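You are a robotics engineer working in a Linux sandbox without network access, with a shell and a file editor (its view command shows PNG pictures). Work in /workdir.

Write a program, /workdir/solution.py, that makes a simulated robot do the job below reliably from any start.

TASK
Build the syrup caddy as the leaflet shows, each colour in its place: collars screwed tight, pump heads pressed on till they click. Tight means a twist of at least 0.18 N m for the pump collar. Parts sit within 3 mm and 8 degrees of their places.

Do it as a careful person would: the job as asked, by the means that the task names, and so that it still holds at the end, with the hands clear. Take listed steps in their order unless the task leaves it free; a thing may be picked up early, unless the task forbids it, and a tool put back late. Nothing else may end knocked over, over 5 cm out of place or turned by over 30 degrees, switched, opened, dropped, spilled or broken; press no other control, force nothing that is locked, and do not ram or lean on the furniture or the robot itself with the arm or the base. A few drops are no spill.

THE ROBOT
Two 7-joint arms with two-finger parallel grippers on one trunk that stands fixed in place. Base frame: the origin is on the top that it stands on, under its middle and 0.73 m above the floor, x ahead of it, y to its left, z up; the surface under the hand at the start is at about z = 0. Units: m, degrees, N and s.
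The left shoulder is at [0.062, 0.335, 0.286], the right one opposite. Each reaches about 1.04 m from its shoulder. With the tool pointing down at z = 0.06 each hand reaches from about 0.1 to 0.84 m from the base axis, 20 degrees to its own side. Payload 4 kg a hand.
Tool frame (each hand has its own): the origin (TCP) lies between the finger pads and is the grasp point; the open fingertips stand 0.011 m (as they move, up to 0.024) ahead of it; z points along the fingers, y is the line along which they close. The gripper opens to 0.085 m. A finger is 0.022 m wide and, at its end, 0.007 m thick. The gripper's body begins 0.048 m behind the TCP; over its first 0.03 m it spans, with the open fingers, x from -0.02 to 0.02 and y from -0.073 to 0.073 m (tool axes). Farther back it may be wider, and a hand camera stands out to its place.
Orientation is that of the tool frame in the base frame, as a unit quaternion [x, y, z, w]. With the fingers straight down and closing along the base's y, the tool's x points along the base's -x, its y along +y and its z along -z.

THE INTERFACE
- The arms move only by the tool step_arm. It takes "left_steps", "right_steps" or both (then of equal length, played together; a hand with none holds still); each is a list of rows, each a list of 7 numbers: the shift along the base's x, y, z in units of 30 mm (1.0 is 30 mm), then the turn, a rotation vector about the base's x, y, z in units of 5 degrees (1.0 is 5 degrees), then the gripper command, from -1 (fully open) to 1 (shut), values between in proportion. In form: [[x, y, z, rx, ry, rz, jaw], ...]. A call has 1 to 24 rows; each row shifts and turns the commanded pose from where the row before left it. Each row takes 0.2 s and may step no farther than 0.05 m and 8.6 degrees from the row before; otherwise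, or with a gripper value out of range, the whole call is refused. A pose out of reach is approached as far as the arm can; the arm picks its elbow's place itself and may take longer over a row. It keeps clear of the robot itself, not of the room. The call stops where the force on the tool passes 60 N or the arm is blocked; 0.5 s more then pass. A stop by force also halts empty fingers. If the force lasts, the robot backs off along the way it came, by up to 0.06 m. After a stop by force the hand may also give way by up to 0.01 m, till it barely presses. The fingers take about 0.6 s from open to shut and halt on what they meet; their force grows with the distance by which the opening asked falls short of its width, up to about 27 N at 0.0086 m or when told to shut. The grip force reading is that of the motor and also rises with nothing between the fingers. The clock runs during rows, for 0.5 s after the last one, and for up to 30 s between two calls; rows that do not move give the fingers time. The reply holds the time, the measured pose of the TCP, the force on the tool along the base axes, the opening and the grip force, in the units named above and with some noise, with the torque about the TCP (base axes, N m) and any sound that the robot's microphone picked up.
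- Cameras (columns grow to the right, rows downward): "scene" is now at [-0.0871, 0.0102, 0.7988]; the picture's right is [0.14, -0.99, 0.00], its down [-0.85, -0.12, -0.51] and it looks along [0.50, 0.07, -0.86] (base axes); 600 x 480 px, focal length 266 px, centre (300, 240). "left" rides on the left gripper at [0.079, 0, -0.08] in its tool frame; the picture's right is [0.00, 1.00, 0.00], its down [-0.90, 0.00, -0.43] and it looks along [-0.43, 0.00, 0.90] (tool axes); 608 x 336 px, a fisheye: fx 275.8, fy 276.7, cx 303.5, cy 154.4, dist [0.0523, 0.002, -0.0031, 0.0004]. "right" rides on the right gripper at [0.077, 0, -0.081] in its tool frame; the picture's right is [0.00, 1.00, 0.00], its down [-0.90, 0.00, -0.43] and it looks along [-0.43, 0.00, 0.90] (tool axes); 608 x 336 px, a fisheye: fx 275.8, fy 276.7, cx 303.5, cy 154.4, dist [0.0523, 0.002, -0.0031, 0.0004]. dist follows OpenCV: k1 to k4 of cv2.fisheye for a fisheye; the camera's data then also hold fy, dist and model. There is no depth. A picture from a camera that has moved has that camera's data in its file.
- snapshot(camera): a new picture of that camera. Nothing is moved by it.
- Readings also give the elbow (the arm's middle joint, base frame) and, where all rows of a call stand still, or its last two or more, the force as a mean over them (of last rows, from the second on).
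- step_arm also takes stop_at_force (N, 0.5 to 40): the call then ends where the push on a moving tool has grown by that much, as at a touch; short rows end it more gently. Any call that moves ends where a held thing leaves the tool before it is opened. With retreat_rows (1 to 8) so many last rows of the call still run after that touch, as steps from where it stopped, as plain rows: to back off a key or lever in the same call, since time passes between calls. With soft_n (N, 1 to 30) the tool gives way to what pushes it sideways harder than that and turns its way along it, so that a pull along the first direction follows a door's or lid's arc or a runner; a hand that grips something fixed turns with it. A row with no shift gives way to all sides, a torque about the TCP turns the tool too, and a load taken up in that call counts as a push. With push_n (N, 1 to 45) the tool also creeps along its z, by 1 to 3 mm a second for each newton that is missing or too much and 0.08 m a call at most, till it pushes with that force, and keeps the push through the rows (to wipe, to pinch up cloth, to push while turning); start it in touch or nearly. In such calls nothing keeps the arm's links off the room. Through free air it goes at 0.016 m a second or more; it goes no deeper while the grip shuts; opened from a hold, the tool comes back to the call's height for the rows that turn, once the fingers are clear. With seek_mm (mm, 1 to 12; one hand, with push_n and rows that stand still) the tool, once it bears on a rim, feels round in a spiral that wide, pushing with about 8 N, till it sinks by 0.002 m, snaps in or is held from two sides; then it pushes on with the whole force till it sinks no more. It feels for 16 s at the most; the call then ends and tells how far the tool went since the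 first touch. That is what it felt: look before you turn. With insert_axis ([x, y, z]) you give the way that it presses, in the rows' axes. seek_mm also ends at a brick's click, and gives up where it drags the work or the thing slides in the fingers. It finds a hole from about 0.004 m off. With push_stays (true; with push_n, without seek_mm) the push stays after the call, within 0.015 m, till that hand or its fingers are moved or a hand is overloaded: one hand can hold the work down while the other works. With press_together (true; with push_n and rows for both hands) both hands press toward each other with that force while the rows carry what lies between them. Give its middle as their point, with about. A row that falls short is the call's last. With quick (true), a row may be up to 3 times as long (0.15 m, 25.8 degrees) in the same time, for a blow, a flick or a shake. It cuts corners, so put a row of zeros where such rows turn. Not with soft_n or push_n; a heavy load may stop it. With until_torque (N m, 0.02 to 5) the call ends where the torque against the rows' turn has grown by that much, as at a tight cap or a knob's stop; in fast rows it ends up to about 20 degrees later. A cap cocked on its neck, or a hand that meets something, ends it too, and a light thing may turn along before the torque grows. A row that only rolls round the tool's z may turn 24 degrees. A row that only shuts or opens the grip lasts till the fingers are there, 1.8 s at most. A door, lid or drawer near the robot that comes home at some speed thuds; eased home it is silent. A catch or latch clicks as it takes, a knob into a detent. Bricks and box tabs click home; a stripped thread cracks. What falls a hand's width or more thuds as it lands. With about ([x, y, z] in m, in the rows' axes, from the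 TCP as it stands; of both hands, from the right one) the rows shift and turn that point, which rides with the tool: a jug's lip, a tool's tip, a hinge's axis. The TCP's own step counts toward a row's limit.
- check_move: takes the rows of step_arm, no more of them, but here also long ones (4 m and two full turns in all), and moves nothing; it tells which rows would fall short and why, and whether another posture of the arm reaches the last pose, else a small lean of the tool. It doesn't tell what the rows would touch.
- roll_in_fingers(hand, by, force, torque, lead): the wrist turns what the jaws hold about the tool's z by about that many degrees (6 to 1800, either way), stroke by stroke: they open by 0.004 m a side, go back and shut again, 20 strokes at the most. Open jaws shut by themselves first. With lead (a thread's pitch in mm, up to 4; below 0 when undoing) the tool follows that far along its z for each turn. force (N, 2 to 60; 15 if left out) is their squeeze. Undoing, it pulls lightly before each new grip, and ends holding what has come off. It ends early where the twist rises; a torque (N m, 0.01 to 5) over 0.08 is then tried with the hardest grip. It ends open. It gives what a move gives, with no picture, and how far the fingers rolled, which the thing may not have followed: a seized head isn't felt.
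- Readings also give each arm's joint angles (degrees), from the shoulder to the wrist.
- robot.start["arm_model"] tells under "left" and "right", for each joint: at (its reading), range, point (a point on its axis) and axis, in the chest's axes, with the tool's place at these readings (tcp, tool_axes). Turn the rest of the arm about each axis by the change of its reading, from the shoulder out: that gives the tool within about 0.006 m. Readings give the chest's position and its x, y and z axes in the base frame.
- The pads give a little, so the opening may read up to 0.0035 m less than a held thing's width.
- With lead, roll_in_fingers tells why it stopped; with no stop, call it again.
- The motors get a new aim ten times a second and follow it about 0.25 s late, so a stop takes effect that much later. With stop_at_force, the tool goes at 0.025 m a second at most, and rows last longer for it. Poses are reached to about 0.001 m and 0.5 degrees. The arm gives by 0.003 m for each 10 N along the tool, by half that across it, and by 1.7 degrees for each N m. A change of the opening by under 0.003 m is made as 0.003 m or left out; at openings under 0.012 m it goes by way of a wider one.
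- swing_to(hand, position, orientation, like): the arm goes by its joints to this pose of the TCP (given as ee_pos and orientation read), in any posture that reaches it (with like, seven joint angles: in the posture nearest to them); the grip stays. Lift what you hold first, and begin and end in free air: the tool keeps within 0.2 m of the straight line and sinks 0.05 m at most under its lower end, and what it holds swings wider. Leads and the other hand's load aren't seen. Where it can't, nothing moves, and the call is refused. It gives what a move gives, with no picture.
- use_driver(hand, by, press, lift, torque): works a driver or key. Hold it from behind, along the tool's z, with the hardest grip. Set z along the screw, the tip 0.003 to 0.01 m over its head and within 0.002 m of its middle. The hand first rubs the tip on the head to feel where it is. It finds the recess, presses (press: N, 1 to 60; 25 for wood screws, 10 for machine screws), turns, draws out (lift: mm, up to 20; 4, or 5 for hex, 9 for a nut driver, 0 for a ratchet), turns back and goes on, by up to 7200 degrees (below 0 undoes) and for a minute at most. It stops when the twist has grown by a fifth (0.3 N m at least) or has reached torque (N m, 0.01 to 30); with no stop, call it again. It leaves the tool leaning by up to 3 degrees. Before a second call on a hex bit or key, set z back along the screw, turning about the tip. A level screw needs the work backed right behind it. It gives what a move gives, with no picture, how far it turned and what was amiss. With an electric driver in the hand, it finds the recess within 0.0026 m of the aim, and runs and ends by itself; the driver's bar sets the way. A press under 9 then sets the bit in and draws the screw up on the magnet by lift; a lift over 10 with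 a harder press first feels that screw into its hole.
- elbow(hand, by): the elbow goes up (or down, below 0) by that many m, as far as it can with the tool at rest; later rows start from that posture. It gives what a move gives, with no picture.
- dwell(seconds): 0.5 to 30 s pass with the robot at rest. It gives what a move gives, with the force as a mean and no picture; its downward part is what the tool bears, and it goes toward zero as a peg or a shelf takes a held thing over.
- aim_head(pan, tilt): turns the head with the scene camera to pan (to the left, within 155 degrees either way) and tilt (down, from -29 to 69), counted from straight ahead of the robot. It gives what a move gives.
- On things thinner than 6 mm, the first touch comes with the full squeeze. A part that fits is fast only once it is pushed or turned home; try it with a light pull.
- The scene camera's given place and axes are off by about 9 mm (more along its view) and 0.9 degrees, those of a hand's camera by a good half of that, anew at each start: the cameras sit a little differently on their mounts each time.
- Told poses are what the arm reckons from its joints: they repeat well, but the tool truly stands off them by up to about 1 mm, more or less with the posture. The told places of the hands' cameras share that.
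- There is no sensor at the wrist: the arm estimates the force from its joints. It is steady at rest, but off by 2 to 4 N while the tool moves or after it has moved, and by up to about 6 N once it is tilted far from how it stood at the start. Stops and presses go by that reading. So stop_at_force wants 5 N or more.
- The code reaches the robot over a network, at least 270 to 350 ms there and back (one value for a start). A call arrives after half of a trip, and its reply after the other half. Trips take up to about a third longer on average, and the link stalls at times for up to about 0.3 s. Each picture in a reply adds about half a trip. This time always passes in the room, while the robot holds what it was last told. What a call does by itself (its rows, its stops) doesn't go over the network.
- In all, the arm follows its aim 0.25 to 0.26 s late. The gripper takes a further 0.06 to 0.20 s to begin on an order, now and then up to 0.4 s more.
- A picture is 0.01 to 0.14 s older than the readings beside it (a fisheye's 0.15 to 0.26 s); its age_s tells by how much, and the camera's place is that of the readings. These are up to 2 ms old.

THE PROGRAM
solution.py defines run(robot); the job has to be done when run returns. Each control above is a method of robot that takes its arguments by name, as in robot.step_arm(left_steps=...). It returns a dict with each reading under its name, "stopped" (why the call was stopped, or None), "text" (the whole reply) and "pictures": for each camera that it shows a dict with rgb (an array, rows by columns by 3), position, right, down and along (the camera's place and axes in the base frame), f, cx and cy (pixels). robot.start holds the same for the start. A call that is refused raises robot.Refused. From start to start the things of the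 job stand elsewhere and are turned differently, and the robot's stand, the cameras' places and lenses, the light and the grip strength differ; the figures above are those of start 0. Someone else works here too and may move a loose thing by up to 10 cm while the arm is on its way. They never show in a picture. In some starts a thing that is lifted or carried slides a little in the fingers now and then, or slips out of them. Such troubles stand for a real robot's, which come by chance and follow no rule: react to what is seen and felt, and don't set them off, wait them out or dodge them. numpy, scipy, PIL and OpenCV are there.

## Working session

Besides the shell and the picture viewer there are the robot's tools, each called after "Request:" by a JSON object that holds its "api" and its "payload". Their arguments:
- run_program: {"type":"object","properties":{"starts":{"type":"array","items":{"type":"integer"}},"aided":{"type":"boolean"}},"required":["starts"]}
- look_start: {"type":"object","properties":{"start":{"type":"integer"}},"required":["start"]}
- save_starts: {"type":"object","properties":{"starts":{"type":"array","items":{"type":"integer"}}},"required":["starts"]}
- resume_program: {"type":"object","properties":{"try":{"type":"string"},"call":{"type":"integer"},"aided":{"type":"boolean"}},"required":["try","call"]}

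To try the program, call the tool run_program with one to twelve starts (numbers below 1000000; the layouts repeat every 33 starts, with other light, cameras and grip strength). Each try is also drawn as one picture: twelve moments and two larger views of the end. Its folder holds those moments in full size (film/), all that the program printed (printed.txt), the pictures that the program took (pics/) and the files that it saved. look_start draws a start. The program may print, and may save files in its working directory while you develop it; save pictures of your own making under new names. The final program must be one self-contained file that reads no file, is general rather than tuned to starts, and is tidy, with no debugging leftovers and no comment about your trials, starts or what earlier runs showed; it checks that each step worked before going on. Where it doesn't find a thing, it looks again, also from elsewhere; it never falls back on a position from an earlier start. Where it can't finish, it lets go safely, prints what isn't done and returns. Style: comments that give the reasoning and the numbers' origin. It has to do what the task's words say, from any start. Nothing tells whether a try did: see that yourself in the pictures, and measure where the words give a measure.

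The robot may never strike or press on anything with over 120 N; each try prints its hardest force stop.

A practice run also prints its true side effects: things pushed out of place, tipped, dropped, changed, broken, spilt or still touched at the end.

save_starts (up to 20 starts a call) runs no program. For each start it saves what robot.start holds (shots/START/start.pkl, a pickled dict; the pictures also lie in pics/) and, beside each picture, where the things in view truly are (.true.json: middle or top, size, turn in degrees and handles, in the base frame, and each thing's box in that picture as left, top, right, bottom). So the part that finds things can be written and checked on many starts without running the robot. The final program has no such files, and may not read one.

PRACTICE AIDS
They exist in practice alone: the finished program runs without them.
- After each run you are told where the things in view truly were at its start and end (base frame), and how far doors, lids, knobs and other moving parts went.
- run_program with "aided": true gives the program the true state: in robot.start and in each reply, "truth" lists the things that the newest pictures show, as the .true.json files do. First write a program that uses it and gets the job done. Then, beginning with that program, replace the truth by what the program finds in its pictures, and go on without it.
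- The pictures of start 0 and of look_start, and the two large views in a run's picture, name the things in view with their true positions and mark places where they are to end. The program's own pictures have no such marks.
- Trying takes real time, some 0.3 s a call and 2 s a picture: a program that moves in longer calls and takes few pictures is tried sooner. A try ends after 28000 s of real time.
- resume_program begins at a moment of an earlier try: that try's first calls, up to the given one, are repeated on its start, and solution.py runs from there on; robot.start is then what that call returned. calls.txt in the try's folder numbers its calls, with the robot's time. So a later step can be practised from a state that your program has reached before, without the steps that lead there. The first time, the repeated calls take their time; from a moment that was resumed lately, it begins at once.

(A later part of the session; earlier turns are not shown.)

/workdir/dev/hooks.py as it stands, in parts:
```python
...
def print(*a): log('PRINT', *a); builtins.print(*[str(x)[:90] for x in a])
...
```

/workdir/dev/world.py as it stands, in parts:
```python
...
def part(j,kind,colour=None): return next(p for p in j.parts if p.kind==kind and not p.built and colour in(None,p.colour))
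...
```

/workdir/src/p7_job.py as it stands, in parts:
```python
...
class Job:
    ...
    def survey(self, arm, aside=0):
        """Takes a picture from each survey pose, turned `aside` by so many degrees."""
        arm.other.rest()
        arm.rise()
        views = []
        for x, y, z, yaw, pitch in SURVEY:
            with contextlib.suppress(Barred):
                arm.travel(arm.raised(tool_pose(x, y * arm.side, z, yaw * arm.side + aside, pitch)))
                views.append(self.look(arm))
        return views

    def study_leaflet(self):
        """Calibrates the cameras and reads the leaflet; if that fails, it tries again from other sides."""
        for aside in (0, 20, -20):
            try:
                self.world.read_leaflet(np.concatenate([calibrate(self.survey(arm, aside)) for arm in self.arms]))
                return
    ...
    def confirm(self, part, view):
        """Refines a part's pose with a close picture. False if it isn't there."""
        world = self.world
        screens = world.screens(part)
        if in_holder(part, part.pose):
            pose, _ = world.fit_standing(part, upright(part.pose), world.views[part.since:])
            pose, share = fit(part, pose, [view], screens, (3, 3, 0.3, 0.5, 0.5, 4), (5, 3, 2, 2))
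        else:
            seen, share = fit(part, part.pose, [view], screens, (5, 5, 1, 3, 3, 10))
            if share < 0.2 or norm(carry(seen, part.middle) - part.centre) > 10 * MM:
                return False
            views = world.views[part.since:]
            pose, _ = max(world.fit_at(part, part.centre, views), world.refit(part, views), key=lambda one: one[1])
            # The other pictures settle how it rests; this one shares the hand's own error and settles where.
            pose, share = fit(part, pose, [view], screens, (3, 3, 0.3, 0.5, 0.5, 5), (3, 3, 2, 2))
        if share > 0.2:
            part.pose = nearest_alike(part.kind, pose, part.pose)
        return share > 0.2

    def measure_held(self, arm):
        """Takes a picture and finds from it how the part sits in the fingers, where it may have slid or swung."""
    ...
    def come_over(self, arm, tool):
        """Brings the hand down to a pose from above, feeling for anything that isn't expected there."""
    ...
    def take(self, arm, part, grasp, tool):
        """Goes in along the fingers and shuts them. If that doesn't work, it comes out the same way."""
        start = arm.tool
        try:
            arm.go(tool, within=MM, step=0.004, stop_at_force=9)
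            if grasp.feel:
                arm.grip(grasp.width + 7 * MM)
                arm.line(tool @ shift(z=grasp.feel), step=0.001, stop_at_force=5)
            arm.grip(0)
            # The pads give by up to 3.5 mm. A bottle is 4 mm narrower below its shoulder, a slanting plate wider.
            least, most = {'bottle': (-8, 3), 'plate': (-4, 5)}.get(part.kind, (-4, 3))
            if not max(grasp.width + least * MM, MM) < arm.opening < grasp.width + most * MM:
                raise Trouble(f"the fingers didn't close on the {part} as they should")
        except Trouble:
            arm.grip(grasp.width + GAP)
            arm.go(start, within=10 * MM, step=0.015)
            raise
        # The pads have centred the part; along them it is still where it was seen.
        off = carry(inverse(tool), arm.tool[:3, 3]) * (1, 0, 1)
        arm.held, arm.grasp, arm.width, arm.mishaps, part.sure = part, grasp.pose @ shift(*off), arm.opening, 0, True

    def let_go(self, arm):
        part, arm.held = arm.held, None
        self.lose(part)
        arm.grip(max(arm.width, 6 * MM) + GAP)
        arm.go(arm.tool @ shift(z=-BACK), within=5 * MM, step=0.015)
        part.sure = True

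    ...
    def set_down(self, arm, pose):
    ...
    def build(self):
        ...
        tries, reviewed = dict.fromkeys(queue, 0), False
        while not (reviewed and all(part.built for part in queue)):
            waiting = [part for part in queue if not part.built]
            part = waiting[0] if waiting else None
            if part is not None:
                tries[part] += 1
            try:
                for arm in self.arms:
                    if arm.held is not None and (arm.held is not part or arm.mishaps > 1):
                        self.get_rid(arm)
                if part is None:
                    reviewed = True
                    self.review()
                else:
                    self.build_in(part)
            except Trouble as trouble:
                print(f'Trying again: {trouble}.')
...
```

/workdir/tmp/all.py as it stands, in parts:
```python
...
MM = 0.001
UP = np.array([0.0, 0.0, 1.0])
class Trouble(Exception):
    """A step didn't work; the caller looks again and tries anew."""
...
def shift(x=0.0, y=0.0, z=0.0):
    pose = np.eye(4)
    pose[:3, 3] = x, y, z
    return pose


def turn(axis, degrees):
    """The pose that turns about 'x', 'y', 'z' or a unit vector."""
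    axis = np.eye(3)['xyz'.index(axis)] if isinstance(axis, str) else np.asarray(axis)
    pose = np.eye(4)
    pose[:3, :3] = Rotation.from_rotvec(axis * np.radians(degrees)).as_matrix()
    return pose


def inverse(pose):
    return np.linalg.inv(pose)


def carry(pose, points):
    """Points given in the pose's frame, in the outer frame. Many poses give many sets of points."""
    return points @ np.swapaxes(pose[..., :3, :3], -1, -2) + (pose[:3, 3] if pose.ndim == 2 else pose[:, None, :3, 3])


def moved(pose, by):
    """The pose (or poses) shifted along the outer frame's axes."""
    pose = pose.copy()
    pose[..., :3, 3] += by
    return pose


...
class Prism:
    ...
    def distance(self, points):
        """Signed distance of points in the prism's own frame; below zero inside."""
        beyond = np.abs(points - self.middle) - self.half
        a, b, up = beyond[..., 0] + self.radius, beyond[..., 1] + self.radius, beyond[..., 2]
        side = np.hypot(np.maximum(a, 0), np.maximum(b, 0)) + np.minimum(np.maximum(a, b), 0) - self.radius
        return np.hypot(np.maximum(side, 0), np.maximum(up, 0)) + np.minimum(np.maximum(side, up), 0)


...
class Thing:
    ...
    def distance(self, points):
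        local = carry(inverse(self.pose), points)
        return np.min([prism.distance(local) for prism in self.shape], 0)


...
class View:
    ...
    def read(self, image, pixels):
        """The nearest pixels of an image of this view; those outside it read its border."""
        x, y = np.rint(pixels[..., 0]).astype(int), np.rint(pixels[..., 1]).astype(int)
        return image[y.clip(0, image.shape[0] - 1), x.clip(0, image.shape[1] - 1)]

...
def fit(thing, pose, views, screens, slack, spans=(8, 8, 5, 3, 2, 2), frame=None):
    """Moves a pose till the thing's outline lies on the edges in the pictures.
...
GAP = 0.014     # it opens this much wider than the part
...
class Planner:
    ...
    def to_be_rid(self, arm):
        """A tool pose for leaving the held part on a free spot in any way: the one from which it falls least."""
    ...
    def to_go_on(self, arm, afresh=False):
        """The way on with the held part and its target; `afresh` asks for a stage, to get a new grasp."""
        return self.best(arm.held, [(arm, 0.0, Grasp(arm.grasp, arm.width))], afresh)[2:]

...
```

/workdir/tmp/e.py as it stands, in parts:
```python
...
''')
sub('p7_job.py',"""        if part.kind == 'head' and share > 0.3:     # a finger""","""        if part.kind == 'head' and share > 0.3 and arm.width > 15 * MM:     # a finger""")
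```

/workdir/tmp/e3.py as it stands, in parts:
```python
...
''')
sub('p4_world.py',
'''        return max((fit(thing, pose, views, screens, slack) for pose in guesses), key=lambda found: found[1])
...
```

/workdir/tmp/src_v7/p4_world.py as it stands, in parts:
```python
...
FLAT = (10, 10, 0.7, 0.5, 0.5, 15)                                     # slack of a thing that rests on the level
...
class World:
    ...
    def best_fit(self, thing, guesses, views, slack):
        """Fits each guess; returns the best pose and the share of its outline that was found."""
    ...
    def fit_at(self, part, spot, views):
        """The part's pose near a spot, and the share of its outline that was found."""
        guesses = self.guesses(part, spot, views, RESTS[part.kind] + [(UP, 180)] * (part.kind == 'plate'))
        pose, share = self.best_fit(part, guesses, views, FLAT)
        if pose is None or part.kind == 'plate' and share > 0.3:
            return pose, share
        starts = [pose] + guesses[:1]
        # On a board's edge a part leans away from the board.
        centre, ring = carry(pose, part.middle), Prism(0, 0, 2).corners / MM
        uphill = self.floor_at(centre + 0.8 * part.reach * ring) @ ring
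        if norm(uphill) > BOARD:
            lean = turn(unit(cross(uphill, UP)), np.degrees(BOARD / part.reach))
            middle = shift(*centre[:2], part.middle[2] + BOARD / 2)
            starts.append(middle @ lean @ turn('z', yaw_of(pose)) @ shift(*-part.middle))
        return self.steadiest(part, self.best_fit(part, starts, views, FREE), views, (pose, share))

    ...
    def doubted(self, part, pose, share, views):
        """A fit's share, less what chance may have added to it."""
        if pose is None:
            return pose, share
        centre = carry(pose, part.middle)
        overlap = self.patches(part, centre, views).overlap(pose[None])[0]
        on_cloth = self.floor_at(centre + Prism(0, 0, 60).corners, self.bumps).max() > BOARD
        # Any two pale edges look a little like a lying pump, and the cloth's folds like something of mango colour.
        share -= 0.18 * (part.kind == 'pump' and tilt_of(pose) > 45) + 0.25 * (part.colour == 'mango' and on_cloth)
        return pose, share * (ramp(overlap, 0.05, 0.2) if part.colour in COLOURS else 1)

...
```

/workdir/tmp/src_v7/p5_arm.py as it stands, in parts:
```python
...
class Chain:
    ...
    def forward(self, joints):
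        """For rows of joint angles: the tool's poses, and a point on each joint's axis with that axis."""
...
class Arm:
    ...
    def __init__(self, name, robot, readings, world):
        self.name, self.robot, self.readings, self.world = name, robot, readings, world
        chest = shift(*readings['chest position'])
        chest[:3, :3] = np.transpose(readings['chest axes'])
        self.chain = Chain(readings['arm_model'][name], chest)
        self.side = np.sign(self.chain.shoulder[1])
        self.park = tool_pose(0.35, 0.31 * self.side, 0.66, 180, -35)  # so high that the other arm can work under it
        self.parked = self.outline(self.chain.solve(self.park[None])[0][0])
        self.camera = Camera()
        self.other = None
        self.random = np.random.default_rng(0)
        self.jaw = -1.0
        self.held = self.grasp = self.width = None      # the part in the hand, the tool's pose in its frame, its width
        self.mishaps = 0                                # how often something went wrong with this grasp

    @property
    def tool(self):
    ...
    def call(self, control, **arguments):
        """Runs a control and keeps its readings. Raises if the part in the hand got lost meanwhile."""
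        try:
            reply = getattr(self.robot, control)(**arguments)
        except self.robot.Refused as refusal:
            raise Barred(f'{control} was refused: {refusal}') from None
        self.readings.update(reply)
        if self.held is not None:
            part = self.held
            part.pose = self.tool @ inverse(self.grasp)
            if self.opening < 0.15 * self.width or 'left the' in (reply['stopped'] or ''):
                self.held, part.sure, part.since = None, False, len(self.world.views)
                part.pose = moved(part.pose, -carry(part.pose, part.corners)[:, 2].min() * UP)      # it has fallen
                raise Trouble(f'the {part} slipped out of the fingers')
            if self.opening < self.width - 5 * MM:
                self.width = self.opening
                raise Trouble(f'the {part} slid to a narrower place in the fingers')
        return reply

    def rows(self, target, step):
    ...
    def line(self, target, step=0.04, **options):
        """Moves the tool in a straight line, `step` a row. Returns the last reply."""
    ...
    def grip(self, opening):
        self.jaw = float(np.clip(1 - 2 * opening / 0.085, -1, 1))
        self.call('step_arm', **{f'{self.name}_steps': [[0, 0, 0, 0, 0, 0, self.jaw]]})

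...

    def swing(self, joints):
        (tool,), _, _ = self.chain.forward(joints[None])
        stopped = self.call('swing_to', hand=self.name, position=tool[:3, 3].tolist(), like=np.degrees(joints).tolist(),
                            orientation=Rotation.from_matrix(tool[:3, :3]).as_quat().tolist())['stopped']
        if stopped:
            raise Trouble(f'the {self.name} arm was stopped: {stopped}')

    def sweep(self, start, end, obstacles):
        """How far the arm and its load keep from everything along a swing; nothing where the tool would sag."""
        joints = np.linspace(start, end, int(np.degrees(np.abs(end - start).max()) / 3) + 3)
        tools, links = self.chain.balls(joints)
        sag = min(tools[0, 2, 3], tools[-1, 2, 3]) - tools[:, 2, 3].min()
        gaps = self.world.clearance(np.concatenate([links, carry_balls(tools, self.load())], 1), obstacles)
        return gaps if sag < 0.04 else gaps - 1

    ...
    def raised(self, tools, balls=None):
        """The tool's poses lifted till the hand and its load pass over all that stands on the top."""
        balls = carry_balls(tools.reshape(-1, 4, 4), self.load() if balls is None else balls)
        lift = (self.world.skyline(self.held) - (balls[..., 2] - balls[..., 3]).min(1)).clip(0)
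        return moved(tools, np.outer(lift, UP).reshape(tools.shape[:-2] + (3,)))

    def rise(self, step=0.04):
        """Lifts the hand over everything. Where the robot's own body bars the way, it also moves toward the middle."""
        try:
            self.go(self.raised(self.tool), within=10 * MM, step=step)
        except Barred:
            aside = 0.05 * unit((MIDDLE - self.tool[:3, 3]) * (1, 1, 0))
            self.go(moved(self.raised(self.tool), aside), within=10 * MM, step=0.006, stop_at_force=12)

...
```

```bash
cd /workdir && mkdir -p tmp/new && cp src/p*.py tmp/new/ && cd tmp/new && python3 - <<'EOF'
def sub(f,a,b):
    s=open(f).read(); assert s.count(a)==1,(f,a,s.count(a)); open(f,'w').write(s.replace(a,b))
sub('p4_world.py',"""        if pose is None or part.kind == 'plate' and share > 0.3:
            return pose, share
""","""        if pose is None:
            return pose, share
        if part.kind == 'plate' and share > 0.3:    # so thin a thing is guessed roughly, and takes a second round
            return max((pose, share), self.best_fit(part, [pose], views, FLAT), key=lambda found: found[1])
""")
sub('p7_job.py',"""            pose, share = fit(part, pose, [view], screens, (3, 3, 0.3, 0.5, 0.5, 4), (5, 3, 2, 2))
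""","""            # A plate that is gripped askew stays so, and one fit puts only some 5 degrees right.
            starts = [pose @ turn('z', by) for by in ((0, -9, 9) if part.kind == 'plate' else (0,))]
            pose, share = max((fit(part, start, [view], screens, (3, 3, 0.3, 0.5, 0.5, 4), (5, 3, 2, 2))
                               for start in starts), key=lambda one: one[1])
""")
sub('p5_arm.py',"""        self.mishaps = 0                                # how often something went wrong with this grasp
""","""        self.mishaps = 0                                # how often something went wrong with this grasp
        self.astray = False                             # whether the part has swung round in it, to an unknown pose
""")
sub('p5_arm.py',"""            part = self.held
            part.pose = self.tool @ inverse(self.grasp)
            if self.opening < 0.15 * self.width or 'left the' in (reply['stopped'] or ''):
                self.held, part.sure, part.since = None, False, len(self.world.views)
                part.pose = moved(part.pose, -carry(part.pose, part.corners)[:, 2].min() * UP)      # it has fallen
                raise Trouble(f'the {part} slipped out of the fingers')
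            if self.opening < self.width - 5 * MM:
                self.width = self.opening
                raise Trouble(f'the {part} slid to a narrower place in the fingers')
        return reply
""","""            self.held.pose = self.tool @ inverse(self.grasp)
            if self.opening < max(self.width - 5 * MM, 0.15 * self.width) or 'left the' in (reply['stopped'] or ''):
                raise self.after_slip()
        return reply

    def after_slip(self):
        \"\"\"Shuts the fingers to feel whether they still have the part, and returns the trouble to be raised.\"\"\"
        part, self.held = self.held, None
        self.grip(0)
        if self.opening > MM:       # empty fingers read 0, and the thinnest part 3.8 mm
            pads = carry(self.tool, 0.01 * UP)
            if all(thing.distance(pads) > 0.01 for thing in self.world.things if thing is not part):
                self.astray |= self.opening < 0.3 * self.width
                self.held, self.width = part, self.opening
                return Trouble(f'the {part} slid to a narrower place in the fingers')
            self.grip(self.width + GAP)     # they have caught something else, such as the stem under a head
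        part.sure, part.since = False, len(self.world.views)
        part.pose = moved(part.pose, -carry(part.pose, part.corners)[:, 2].min() * UP)      # it has fallen
        return Trouble(f'the {part} slipped out of the fingers')
""")
sub('p5_arm.py','''        """Runs a control and keeps its readings. Raises if the part in the hand got lost meanwhile."""''','''        """Runs a control and keeps its readings. Raises if the part in the hand has slipped meanwhile."""''')
sub('p5_arm.py',"""    def swing(self, joints):
        (tool,), _, _ = self.chain.forward(joints[None])
        stopped = self.call('swing_to', hand=self.name, position=tool[:3, 3].tolist(), like=np.degrees(joints).tolist(),
                            orientation=Rotation.from_matrix(tool[:3, :3]).as_quat().tolist())['stopped']
        if stopped:
            raise Trouble(f'the {self.name} arm was stopped: {stopped}')
""","""    def swing(self, end):
        \"\"\"Turns the joints evenly to a posture.

        On a long swing the robot may take a way of its own, up to 0.2 m aside. Close to the leaflet, which is tall
        and light, it is therefore led along in steps of 35 degrees.
        \"\"\"
        sheet = [thing for thing in self.world.things if thing.kind == 'leaflet']
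        close = self.sweep(self.joints, end, sheet).min() < 0.05
        postures = np.linspace(self.joints, end, 2 + close * int(np.degrees(np.abs(end - self.joints).max()) / 35))[1:]
        for joints, tool in zip(np.degrees(postures), self.chain.forward(postures)[0]):
            stopped = self.call('swing_to', hand=self.name, position=tool[:3, 3].tolist(), like=joints.tolist(),
                                orientation=Rotation.from_matrix(tool[:3, :3]).as_quat().tolist())['stopped']
            if stopped:
                raise Trouble(f'the {self.name} arm was stopped: {stopped}')
""")
sub('p7_job.py',"""        arm.held, arm.grasp, arm.width, arm.mishaps, part.sure = part, grasp.pose @ shift(*off), arm.opening, 0, True
""","""        arm.held, arm.grasp, arm.width = part, grasp.pose @ shift(*off), arm.opening
        arm.mishaps, arm.astray, part.sure = 0, False, True
""")
sub('p7_job.py',"""            arm.rise()
            self.measure_held(arm)
            self.set_down(arm, self.planner.to_go_on(arm, afresh=True)[1])
        except Trouble:
            if arm.held is not None:
                tool = self.planner.to_be_rid(arm)
                self.come_over(arm, moved(tool, 0.04 * UP))
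                arm.line(moved(tool, -0.01 * UP), step=0.0025, stop_at_force=7)
                self.let_go(arm)
                part.sure = False
""","""            arm.rise()
            if not arm.astray:
                self.measure_held(arm)
                self.set_down(arm, self.planner.to_go_on(arm, afresh=True)[1])
        except Trouble as trouble:
            print(f'While freeing the hand: {trouble}.')
        if arm.held is not None:
            tool = self.planner.to_be_rid(arm)
            self.come_over(arm, moved(tool, 0.04 * UP))
            arm.line(moved(tool, -0.01 * UP), step=0.0025, stop_at_force=7)
            self.let_go(arm)
            part.sure = False
""")
sub('p7_job.py',"(arm.held is not part or arm.mishaps > 1):","(arm.held is not part or arm.mishaps > 1 or arm.astray):")
EOF
awk 'length>120' p*.py; cat /workdir/tmp/leaf3.txt | tr ';' '\n' | sort -k2 -n | head -8; cat /workdir/tmp/leaf3.txt | tr ';' '\n' | wc -l
```

```text
 
 start23 0.83
 start85 0.85
 start76 0.87
 start67 0.88
 start71 0.88
 start133 0.89
 start134 0.89
45
```

```bash
cd /workdir; ls; ls /tmp/bash_jobs.1000/70d105ab00b2; cat /tmp/bash_jobs.1000/70d105ab00b2/rc; tail -20 /tmp/bash_jobs.1000/70d105ab00b2/stdout; ls -la tmp/s_old.pkl; ps aux | grep python | head
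```

```text
__pycache__
dev
pics
runs
shots
solution.py
src
start0
tmp
pid
stderr
stdout
waiter
agent    15194  0.0  0.0   4320  2700 ?        S    04:18   0:00 grep pythoncat: /tmp/bash_jobs.1000/70d105ab00b2/rc: No such file or directory
ls: cannot access 'tmp/s_old.pkl': No such file or directory
```

```bash
cd /workdir; diff -u src tmp/new
```

```text
diff -u src/p4_world.py tmp/new/p4_world.py
--- src/p4_world.py	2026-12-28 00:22:01.097472188 +0000
+++ tmp/new/p4_world.py	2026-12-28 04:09:32.514596681 +0000
@@ -272,8 +272,10 @@
         """The part's pose near a spot, and the share of its outline that was found."""
         guesses = self.guesses(part, spot, views, RESTS[part.kind] + [(UP, 180)] * (part.kind == 'plate'))
         pose, share = self.best_fit(part, guesses, views, FLAT)
-        if pose is None or part.kind == 'plate' and share > 0.3:
+        if pose is None:
             return pose, share
+        if part.kind == 'plate' and share > 0.3:    # so thin a thing is guessed roughly, and takes a second round
+            return max((pose, share), self.best_fit(part, [pose], views, FLAT), key=lambda found: found[1])
         starts = [pose] + guesses[:1]
         # On a board's edge a part leans away from the board.
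         centre, ring = carry(pose, part.middle), Prism(0, 0, 2).corners / MM
diff -u src/p5_arm.py tmp/new/p5_arm.py
--- src/p5_arm.py	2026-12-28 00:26:49.684717031 +0000
+++ tmp/new/p5_arm.py	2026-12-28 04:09:32.527890697 +0000
@@ -91,6 +91,7 @@
         self.jaw = -1.0
         self.held = self.grasp = self.width = None      # the part in the hand, the tool's pose in its frame, its width
         self.mishaps = 0                                # how often something went wrong with this grasp
+        self.astray = False                             # whether the part has swung round in it, to an unknown pose
 
     @property
     def tool(self):
@@ -122,24 +123,33 @@
         return np.r_[balls, np.c_[corners, np.full(len(corners), 2 * MM)]]
 
     def call(self, control, **arguments):
-        """Runs a control and keeps its readings. Raises if the part in the hand got lost meanwhile."""
+        """Runs a control and keeps its readings. Raises if the part in the hand has slipped meanwhile."""
         try:
             reply = getattr(self.robot, control)(**arguments)
         except self.robot.Refused as refusal:
             raise Barred(f'{control} was refused: {refusal}') from None
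         self.readings.update(reply)
         if self.held is not None:
-            part = self.held
-            part.pose = self.tool @ inverse(self.grasp)
-            if self.opening < 0.15 * self.width or 'left the' in (reply['stopped'] or ''):
-                self.held, part.sure, part.since = None, False, len(self.world.views)
-                part.pose = moved(part.pose, -carry(part.pose, part.corners)[:, 2].min() * UP)      # it has fallen
-                raise Trouble(f'the {part} slipped out of the fingers')
-            if self.opening < self.width - 5 * MM:
-                self.width = self.opening
-                raise Trouble(f'the {part} slid to a narrower place in the fingers')
+            self.held.pose = self.tool @ inverse(self.grasp)
+            if self.opening < max(self.width - 5 * MM, 0.15 * self.width) or 'left the' in (reply['stopped'] or ''):
+                raise self.after_slip()
         return reply
 
+    def after_slip(self):
+        """Shuts the fingers to feel whether they still have the part, and returns the trouble to be raised."""
+        part, self.held = self.held, None
+        self.grip(0)
+        if self.opening > MM:       # empty fingers read 0, and the thinnest part 3.8 mm
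+            pads = carry(self.tool, 0.01 * UP)
+            if all(thing.distance(pads) > 0.01 for thing in self.world.things if thing is not part):
+                self.astray |= self.opening < 0.3 * self.width
+                self.held, self.width = part, self.opening
+                return Trouble(f'the {part} slid to a narrower place in the fingers')
+            self.grip(self.width + GAP)     # they have caught something else, such as the stem under a head
+        part.sure, part.since = False, len(self.world.views)
+        part.pose = moved(part.pose, -carry(part.pose, part.corners)[:, 2].min() * UP)      # it has fallen
+        return Trouble(f'the {part} slipped out of the fingers')
+
     def rows(self, target, step):
         start = self.tool
         move = target[:3, 3] - start[:3, 3]
@@ -183,12 +193,20 @@
         return self.call('step_arm', **{f'{self.name}_steps': [[0, 0, 0, 0, 0, 0, self.jaw]] * 2},
                          push_n=force, seek_mm=spiral, insert_axis=[0, 0, -1])
 
-    def swing(self, joints):
-        (tool,), _, _ = self.chain.forward(joints[None])
-        stopped = self.call('swing_to', hand=self.name, position=tool[:3, 3].tolist(), like=np.degrees(joints).tolist(),
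-                            orientation=Rotation.from_matrix(tool[:3, :3]).as_quat().tolist())['stopped']
-        if stopped:
-            raise Trouble(f'the {self.name} arm was stopped: {stopped}')
+    def swing(self, end):
+        """Turns the joints evenly to a posture.
+
+        On a long swing the robot may take a way of its own, up to 0.2 m aside. Close to the leaflet, which is tall
+        and light, it is therefore led along in steps of 35 degrees.
+        """
+        sheet = [thing for thing in self.world.things if thing.kind == 'leaflet']
+        close = self.sweep(self.joints, end, sheet).min() < 0.05
+        postures = np.linspace(self.joints, end, 2 + close * int(np.degrees(np.abs(end - self.joints).max()) / 35))[1:]
+        for joints, tool in zip(np.degrees(postures), self.chain.forward(postures)[0]):
+            stopped = self.call('swing_to', hand=self.name, position=tool[:3, 3].tolist(), like=joints.tolist(),
+                                orientation=Rotation.from_matrix(tool[:3, :3]).as_quat().tolist())['stopped']
+            if stopped:
+                raise Trouble(f'the {self.name} arm was stopped: {stopped}')
 
     def sweep(self, start, end, obstacles):
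         """How far the arm and its load keep from everything along a swing; nothing where the tool would sag."""
diff -u src/p7_job.py tmp/new/p7_job.py
--- src/p7_job.py	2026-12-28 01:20:31.164815845 +0000
+++ tmp/new/p7_job.py	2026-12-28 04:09:32.529751709 +0000
@@ -205,7 +205,10 @@
         screens = world.screens(part)
         if in_holder(part, part.pose):
             pose, _ = world.fit_standing(part, upright(part.pose), world.views[part.since:])
-            pose, share = fit(part, pose, [view], screens, (3, 3, 0.3, 0.5, 0.5, 4), (5, 3, 2, 2))
+            # A plate that is gripped askew stays so, and one fit puts only some 5 degrees right.
+            starts = [pose @ turn('z', by) for by in ((0, -9, 9) if part.kind == 'plate' else (0,))]
+            pose, share = max((fit(part, start, [view], screens, (3, 3, 0.3, 0.5, 0.5, 4), (5, 3, 2, 2))
+                               for start in starts), key=lambda one: one[1])
         else:
             seen, share = fit(part, part.pose, [view], screens, (5, 5, 1, 3, 3, 10))
             if share < 0.2 or norm(carry(seen, part.middle) - part.centre) > 10 * MM:
@@ -346,7 +349,8 @@
             raise
         # The pads have centred the part; along them it is still where it was seen.
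         off = carry(inverse(tool), arm.tool[:3, 3]) * (1, 0, 1)
-        arm.held, arm.grasp, arm.width, arm.mishaps, part.sure = part, grasp.pose @ shift(*off), arm.opening, 0, True
+        arm.held, arm.grasp, arm.width = part, grasp.pose @ shift(*off), arm.opening
+        arm.mishaps, arm.astray, part.sure = 0, False, True
 
     def let_go(self, arm):
         part, arm.held = arm.held, None
@@ -473,15 +477,17 @@
         part = arm.held
         try:
             arm.rise()
-            self.measure_held(arm)
-            self.set_down(arm, self.planner.to_go_on(arm, afresh=True)[1])
-        except Trouble:
-            if arm.held is not None:
-                tool = self.planner.to_be_rid(arm)
-                self.come_over(arm, moved(tool, 0.04 * UP))
-                arm.line(moved(tool, -0.01 * UP), step=0.0025, stop_at_force=7)
-                self.let_go(arm)
-                part.sure = False
+            if not arm.astray:
+                self.measure_held(arm)
+                self.set_down(arm, self.planner.to_go_on(arm, afresh=True)[1])
+        except Trouble as trouble:
+            print(f'While freeing the hand: {trouble}.')
+        if arm.held is not None:
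+            tool = self.planner.to_be_rid(arm)
+            self.come_over(arm, moved(tool, 0.04 * UP))
+            arm.line(moved(tool, -0.01 * UP), step=0.0025, stop_at_force=7)
+            self.let_go(arm)
+            part.sure = False
 
     def hand_over(self, giver, grasp):
         part, taker = giver.held, giver.other
@@ -605,7 +611,7 @@
                 tries[part] += 1
             try:
                 for arm in self.arms:
-                    if arm.held is not None and (arm.held is not part or arm.mishaps > 1):
+                    if arm.held is not None and (arm.held is not part or arm.mishaps > 1 or arm.astray):
                         self.get_rid(arm)
                 if part is None:
                     reviewed = True
```

```bash
cd /workdir; wc -l tmp/new/*; cat tmp/new/p7_job.py | sed -n 1,340p
```

```text
   142 tmp/new/p0_geometry.py
   122 tmp/new/p1_things.py
   135 tmp/new/p2_view.py
   294 tmp/new/p3_fit.py
   393 tmp/new/p4_world.py
   276 tmp/new/p5_arm.py
   329 tmp/new/p6_plan.py
   651 tmp/new/p7_job.py
  2342 total


# ----------------------------------------------------------------------------------------- the job

# The left hand's survey poses (x, y, z, yaw, pitch); the right hand takes their mirror images. They cover its
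# half of the top from several sides, and most of them show the leaflet, whose print the calibration feeds on.
SURVEY = [(0.42, 0.06, 0.24, -10, 22), (0.40, 0.10, 0.27, 0, 0), (0.33, 0.03, 0.23, -15, -12),
          (0.42, 0.29, 0.30, 10, 0), (0.45, 0.00, 0.26, 55, 10), (0.33, 0.22, 0.29, 95, 0),
          (0.36, 0.30, 0.29, 170, 0), (0.30, 0.08, 0.27, -170, 0), (0.42, 0.20, 0.27, -65, 5)]

# How far each kind goes into or over its counterpart (mm), and how far above that it stops for a picture:
# high enough for the camera to see past it.
DEPTH = {'bottle': 32, 'pump': 96, 'collar': 46, 'head': 10, 'plate': 9}
HOVER = {'bottle': 15, 'pump': 15, 'collar': 35, 'head': 35, 'plate': 20}
# The push that it gets (N), and how far above its place it may stop (mm): its own weight then takes it home.
PUSH = {'bottle': 15, 'pump': 8, 'collar': 8, 'head': 20, 'plate': 8}
SHORT = {'bottle': 15, 'pump': 15, 'collar': 4, 'head': 7, 'plate': 3.5}
UNSEEN = 7 * MM         # a slide along the fingers up to this long looks much like none
THREAD = 9 * MM         # three turns of 3 mm
LOOSE = {'collar': THREAD, 'head': 6 * MM}      # how much higher these sit till they are made fast
TIGHT = 0.28            # N m: the 0.18 that is asked for and a margin for the wrist's estimate

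# Slack of a held part along the tool's axes. One picture tells depth and lean poorly, and the grasp tells them well.
AS_GRASPED = (1.5, 1, 0.7, 1, 1.5, 4)
SLID = (3, 0.7, 4, 1.5, 10, 8)      # the pads leave a part free in their own plane,
ROCKED = (3, 1.5, 4, 4, 8, 6)       # and a bottle can also rock on its round shoulder


def nearest_alike(kind, pose, former):
    """Of the poses that the part's symmetry makes alike, the one nearest to a former pose."""
    between = pose[:3, :3].T @ former[:3, :3]
    angle = np.degrees(np.arctan2(between[1, 0] - between[0, 1], between[0, 0] + between[1, 1]))
    step = 360 / SYMMETRY[kind] if SYMMETRY[kind] < 24 else 0.01
    return pose @ turn('z', step * round(angle / step))


class Job:
    def __init__(self, robot):
        self.world, readings = World(), dict(robot.start)
        self.arms = left, right = [Arm(name, robot, readings, self.world) for name in ('left', 'right')]
        left.other, right.other = right, left
        self.planner = Planner(self.world, self.arms)
        self.parts = []
        # The robot's own fixed parts: the two shoulder columns and the scene camera's pole between them.
        self.world.things += [rod(arm.chain.shoulder * (1, 1, 0), arm.chain.shoulder, 100) for arm in self.arms]
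        self.world.things.append(rod(np.zeros(3), np.array([-0.06, 0, 0.9]), 100))

    # ------------------------------------------------------------------------------------ finding

    def survey(self, arm, aside=0):
        """Takes a picture from each survey pose, turned `aside` by so many degrees."""
        arm.other.rest()
        arm.rise()
        views = []
        for x, y, z, yaw, pitch in SURVEY:
            with contextlib.suppress(Barred):
                arm.travel(arm.raised(tool_pose(x, y * arm.side, z, yaw * arm.side + aside, pitch)))
                views.append(self.look(arm))
        return views

    def study_leaflet(self):
        """Calibrates the cameras and reads the leaflet; if that fails, it tries again from other sides."""
        for aside in (0, 20, -20):
            try:
                self.world.read_leaflet(np.concatenate([calibrate(self.survey(arm, aside)) for arm in self.arms]))
                return
            except Trouble as trouble:
                print(f'Looking again: {trouble}.')
        raise Trouble("the leaflet can't be read")

    def learn_room(self):
        world = self.world
        self.study_leaflet()
        world.map_room()
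        world.caddy = Thing('caddy', 'metal')
        self.parts = [Thing(kind, {'pump': 'white', 'collar': 'black'}.get(kind, colour), seat=seat_of(kind, place))
                      for kind in SEATS for place, colour in enumerate(world.order)]
        # The big things come first, so that it is known what they hide.
        by_size = 'bottle', 'pump', 'head', 'plate', 'collar'
        for thing in [world.caddy] + sorted(self.parts, key=lambda part: by_size.index(part.kind)):
            thing.sure = self.recognise(thing) > 0.45
            if thing.pose is not None and in_holder(thing, thing.pose):
                world.things.append(Thing(HOLDERS[thing.kind], 'grey', upright(thing.pose)))

    def recognise(self, thing, anyhow=False, near=None):
        """Gives the thing the pose that best fits the pictures since it last moved; returns how well it fits."""
        world = self.world
        if thing in world.things:
            world.things.remove(thing)
        views = world.views[thing.since:]
        found = [world.find_caddy(thing, views) if thing is world.caddy
                 else world.find_part(thing, views, anyhow, near)]
        if thing.pose is not None and thing is not world.caddy:
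            # A part that has slipped may have dropped back into its holder, or into its place.
            feet = world.empty_holders(thing) + [moved(world.caddy.pose @ thing.seat, LOOSE.get(thing.kind, 0.0) * UP)]
            found += [world.fit_standing(thing, foot, views)
                      for foot in feet if norm((foot - thing.pose)[:2, 3]) < 0.06]
            found.append(world.doubted(thing, *world.refit(thing, views), views))
        pose, share = max(found, key=lambda one: one[1])
        if pose is not None:
            self.place(thing, pose)
            world.things.append(thing)
        return share

    def place(self, thing, pose):
        """Notes a new pose. What is built into the caddy goes with it."""
        if thing is self.world.caddy and thing.pose is not None:
            for part in self.parts:
                if part.built:
                    part.pose = pose @ inverse(thing.pose) @ part.pose
        thing.pose = pose

    def lose(self, thing):
        thing.sure, thing.since = False, len(self.world.views)

    def look(self, arm):
        """Takes a picture, and notes loose parts that are no longer where it should show them."""
        view = arm.look()
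        if arm.held is not None:
            view.cover(arm.held)
        for part in self.loose():
            if part.kind != 'pump' and view.number > part.found + 2:        # a pump is too thin to tell
                inside = [part.middle + out * (part.corners - part.middle) for out in (0.5, 0.85)]
                probes = carry(part.pose, np.concatenate(inside))
                pixels = view.project(probes)
                shown = (view.read(view.clear, pixels) > 0) & ~self.world.screens(part).hide(probes, view.eye)
                in_plain_view = norm(part.centre - view.eye) < 0.35 and shown.mean() > 0.7
                if in_plain_view and view.read(view.mask(part.colour), pixels[shown]).mean() < 15:
                    part.sure, part.since = False, view.number
        return view

    def holder_of(self, part):
        return next((arm for arm in self.arms if arm.held is part), None)

    def loose(self):
        """The parts that are known to wait somewhere on the top."""
        return [part for part in self.parts if part.sure and not part.built and not self.holder_of(part)]

    def lookers(self, y):
        """The arms to look with, the nearer first. An arm with a load looks itself rather than wait high up."""
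        return [arm for arm in self.arms if arm.held is not None] or sorted(self.arms, key=lambda arm: -arm.side * y)

    def look_at(self, spot):
        """Three pictures of a spot from as different sides as can be reached."""
        world = self.world
        for arm in self.lookers(spot[1]):
            tools = np.array([tool_pose(0, 0, 0, yaw, pitch)
                              for yaw in range(0, 360, 20) for pitch in (-20, 0, 15, 30)])
            # This ray, in the tool's frame, passes well above the fingertips in the picture.
            eye, ray = np.array([0.079, 0, -0.08]), tools[:, :3, :3] @ np.array([-0.25, 0, 0.97])
            tools = moved(tools, spot - 0.22 * ray - carry(tools, eye[None])[:, 0])
            tools = moved(tools, ray * ((arm.raised(tools) - tools)[:, 2, 3] / ray[:, 2])[:, None])
            joints, room = arm.chain.solve(tools)
            balls = np.concatenate([arm.chain.balls(joints)[1], carry_balls(tools, arm.load())], 1)
            obstacles = [thing for thing in world.things if thing is not arm.held] + arm.other.parked
            screens = Screens([thing for thing in world.things if thing.distance(spot) > 0.02])
            eyes = carry(tools, eye[None])[:, 0]
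            worth = np.array([-9.0 if screens.hide(spot[None], one)[0] else -2 * norm(one - spot) for one in eyes])
            worth[(room < 5) | (world.clearance(balls, obstacles) < 0.02)] = -9
            if np.sum(worth > -9) < 3:
                continue
            arm.other.rest()
            arm.rise()
            earlier = [spot - view.eye for view in world.views[-3:] if norm(spot - view.eye) < 0.35] or [-UP]
            first = len(world.views)
            for _ in range(6):
                novelty = np.min([angle_between(ray, one) for one in earlier], 0).clip(None, 50) / 40
                best = np.argmax(worth + novelty - 0.1 * np.abs(joints - arm.joints).max(1))
                if worth[best] == -9 or len(world.views) == first + 3:
                    break
                worth[best] = -9
                earlier.append(ray[best])
                with contextlib.suppress(Barred):
                    arm.travel(tools[best])
                    self.look(arm)
            return

    def find(self, thing):
        """Looks for a thing where it is thought to be, then all over the top, and last wherever it seems to be."""
        share, last = 0.0, None if thing.pose is None else thing.centre
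        surveyors = self.lookers(0 if thing.pose is None else thing.pose[1, 3])
        for count, surveyor in enumerate([None, None, *surveyors, None]):
            if surveyor:
                self.survey(surveyor)
                self.recognise(thing)
            if thing.pose is not None:
                spot = thing.centre * (1, 1, 0) + min(thing.centre[2], 0.04) * UP
                self.look_at(spot)
                share = self.recognise(thing, True, last if count < 2 else None)
                if share > (0.3 if thing.kind == 'plate' else 0.4) and norm((thing.centre - spot)[:2]) < 0.08:
                    break
        thing.sure = share > 0.3
        if not thing.sure:
            raise Trouble(f"the {thing} can't be found")
        thing.found = len(self.world.views)

    def find_missing(self):
        for thing in [self.world.caddy] + self.parts:
            if not thing.sure:
                self.find(thing)

    def confirm(self, part, view):
        """Refines a part's pose with a close picture. False if it isn't there."""
        world = self.world
        screens = world.screens(part)
        if in_holder(part, part.pose):
            pose, _ = world.fit_standing(part, upright(part.pose), world.views[part.since:])
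            # A plate that is gripped askew stays so, and one fit puts only some 5 degrees right.
            starts = [pose @ turn('z', by) for by in ((0, -9, 9) if part.kind == 'plate' else (0,))]
            pose, share = max((fit(part, start, [view], screens, (3, 3, 0.3, 0.5, 0.5, 4), (5, 3, 2, 2))
                               for start in starts), key=lambda one: one[1])
        else:
            seen, share = fit(part, part.pose, [view], screens, (5, 5, 1, 3, 3, 10))
            if share < 0.2 or norm(carry(seen, part.middle) - part.centre) > 10 * MM:
                return False
            views = world.views[part.since:]
            pose, _ = max(world.fit_at(part, part.centre, views), world.refit(part, views), key=lambda one: one[1])
            # The other pictures settle how it rests; this one shares the hand's own error and settles where.
            pose, share = fit(part, pose, [view], screens, (3, 3, 0.3, 0.5, 0.5, 5), (3, 3, 2, 2))
        if share > 0.2:
            part.pose = nearest_alike(part.kind, pose, part.pose)
        return share > 0.2

    def measure_held(self, arm):
        """Takes a picture and finds from it how the part sits in the fingers, where it may have slid or swung."""
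        part, view, bare = arm.held, arm.look(), Screens([])
        pose, share = fit(part, part.pose, [view], bare, AS_GRASPED, (8, 5, 3, 2, 2), arm.tool)
        slack = ROCKED if part.kind == 'bottle' else SLID
        other, better = search(part, part.pose, view, bare, slack, arm.tool)
        if better < 0.5 or share < 0.35:
            pads = shift(z=0.01)
            starts = [moved(arm.tool @ pads @ turn('y', swung) @ inverse(pads) @ inverse(arm.grasp), -slid * UP)
                      for slid in (0, 0.007, 0.014, 0.021) for swung in (-30, -16, -8, 0, 8, 16, 30)]
            others = [search(part, start, view, bare, slack, arm.tool, 2) for start in starts]
            other, better = max([(other, better)] + others, key=lambda one: one[1])
        # Even on a part that hasn't moved the free fit gains up to 0.3, by drifting up to 5 mm along the line of sight.
        distance, angle = apart(nearest_alike(part.kind, other, pose), pose)
        gone = 0 < share < 0.15
        if better > max(share + 0.2, 0 if gone else 0.45) and (share < 0.3 or distance > UNSEEN or angle > 9):
            pose, share = other, better
        if part.kind == 'head' and share > 0.3 and arm.width > 15 * MM:     # a finger may have pushed the spout aside
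            pose = turned_to_spout(part.placed(pose), [view], bare)
            pose, share = fit(part, pose, [view], bare, (0.3, 0.3, 0.3, 0.3, 0.3, 4), (3, 2), arm.tool)
        if share > 0.15:
            part.pose, arm.grasp = pose, inverse(pose) @ arm.tool
        view.cover(part)
        return view

    def measure_seat(self, part, view):
        """The pose that the part is to take, from a close picture of what it goes into or onto."""
        world, caddy = self.world, self.world.caddy
        screens = world.screens(caddy, part)
        pose, share = fit(caddy, caddy.pose, [view], screens, (3, 3, 0.3, 0.1, 0.1, 1.5), (5, 3, 2, 1.5, 1.5))
        if share > 0.22 and norm((pose - caddy.pose)[:3, 3]) < 6 * MM:
            self.place(caddy, moved(pose, (caddy.pose - pose)[2, 3] * UP))      # it can only slide
        elif share and view.number > caddy.found + 3:   # if it has just been found, this picture shows too little of it
            self.lose(caddy)
            raise Trouble("the caddy isn't where it was")
        goal = caddy.pose @ part.seat
        # A bottle has a millimetre of play in its socket, and a pump as much in the neck: follow them upward.
        for kind in {'pump': ['bottle'], 'collar': ['bottle', 'pump'], 'head': ['collar', 'pump']}.get(part.kind, ()):
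            below = self.part_at(kind, part)
            shown = Thing('stem', 'white') if kind == 'pump' else below
            start = moved(caddy.pose @ below.seat, (goal - caddy.pose @ part.seat)[:3, 3])
            pose, share = fit(shown, start, [view], world.screens(below, part), (1, 1, 0.3, 0.5, 0.5, 1), (3, 3, 2, 2))
            if share > 0.25:
                goal[:2, 3] = carry(pose, shown.corners[-1, 2] * UP)[:2]
            elif kind == 'bottle' and part.kind == 'pump' and 0 < share < 0.2:
                below.built = False
                self.lose(below)
                raise Trouble(f"the {below} isn't in its socket")
        return goal

    def part_at(self, kind, neighbour):
        """The part of that kind that belongs to the same bottle."""
        return next(part for part in self.parts if part.kind == kind and part.seat[0, 3] == neighbour.seat[0, 3])

    # ----------------------------------------------------------------------------------- handling

    def fly_to(self, arm, tool):
        """Brings the hand to free air above a pose."""
        arm.other.rest()
        if norm((tool - arm.tool)[:2, 3]) > 0.01 or apart(tool, arm.tool)[1] > 10:
            arm.rise()
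            arm.travel(arm.raised(tool))

    def come_over(self, arm, tool):
        """Brings the hand down to a pose from above, feeling for anything that isn't expected there."""
        self.fly_to(arm, tool)
        try:
            arm.go(tool, within=3 * MM, step=0.006, stop_at_force=12)
        except Touched:
            for part in self.loose():
                if part.distance(arm.tool[:3, 3]) < 0.08:       # as far as the open fingers stand out
                    self.lose(part)
            raise

    def pick(self, part):
        for _ in range(6):
            self.find_missing()
            arm, grasp = self.planner.to_pick(part)
            planned = part.pose
            arm.make_ready(grasp.width + GAP)
            # Someone may have moved things meanwhile: look before going down among them, and again from near by.
            self.fly_to(arm, planned @ grasp.pose @ shift(z=-BACK))
            self.look(arm)
            if not all(other.sure for other in self.parts):
                continue
            self.planner.failed.append(planned @ grasp.pose)        # it stays on that list if the step doesn't work
            self.come_over(arm, planned @ grasp.pose @ shift(z=-BACK))
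            view = self.look(arm)
            if not self.confirm(part, view):
                part.sure, part.since = False, view.number
                continue
            self.planner.failed.pop()
            part.sure, tool = True, part.pose @ grasp.pose
            if apart(part.pose, planned)[1] > 12 or not all(other.sure for other in self.parts) \
                    or self.planner.rate(arm, part, tool[None], np.array([grasp.width]), measured=True)[0] == np.inf:
                continue
            for holder in self.world.things:
                if holder.kind == HOLDERS.get(part.kind) and norm((holder.pose - part.pose)[:3, 3]) < 0.01:
                    holder.pose = upright(part.pose)
            self.planner.failed.append(tool)
            self.lose(part)
            arm.go(tool @ shift(z=-BACK), within=1.5 * MM)
            self.take(arm, part, grasp, tool)
            self.planner.failed.pop()
            arm.rise(0.02)
            self.measure_held(arm)
            return arm
        raise Trouble(f"the {part} doesn't keep still for a grasp")

    def take(self, arm, part, grasp, tool):
        """Goes in along the fingers and shuts them. If that doesn't work, it comes out the same way."""
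        start = arm.tool
        try:
            arm.go(tool, within=MM, step=0.004, stop_at_force=9)
            if grasp.feel:
                arm.grip(grasp.width + 7 * MM)
                arm.line(tool @ shift(z=grasp.feel), step=0.001, stop_at_force=5)
```

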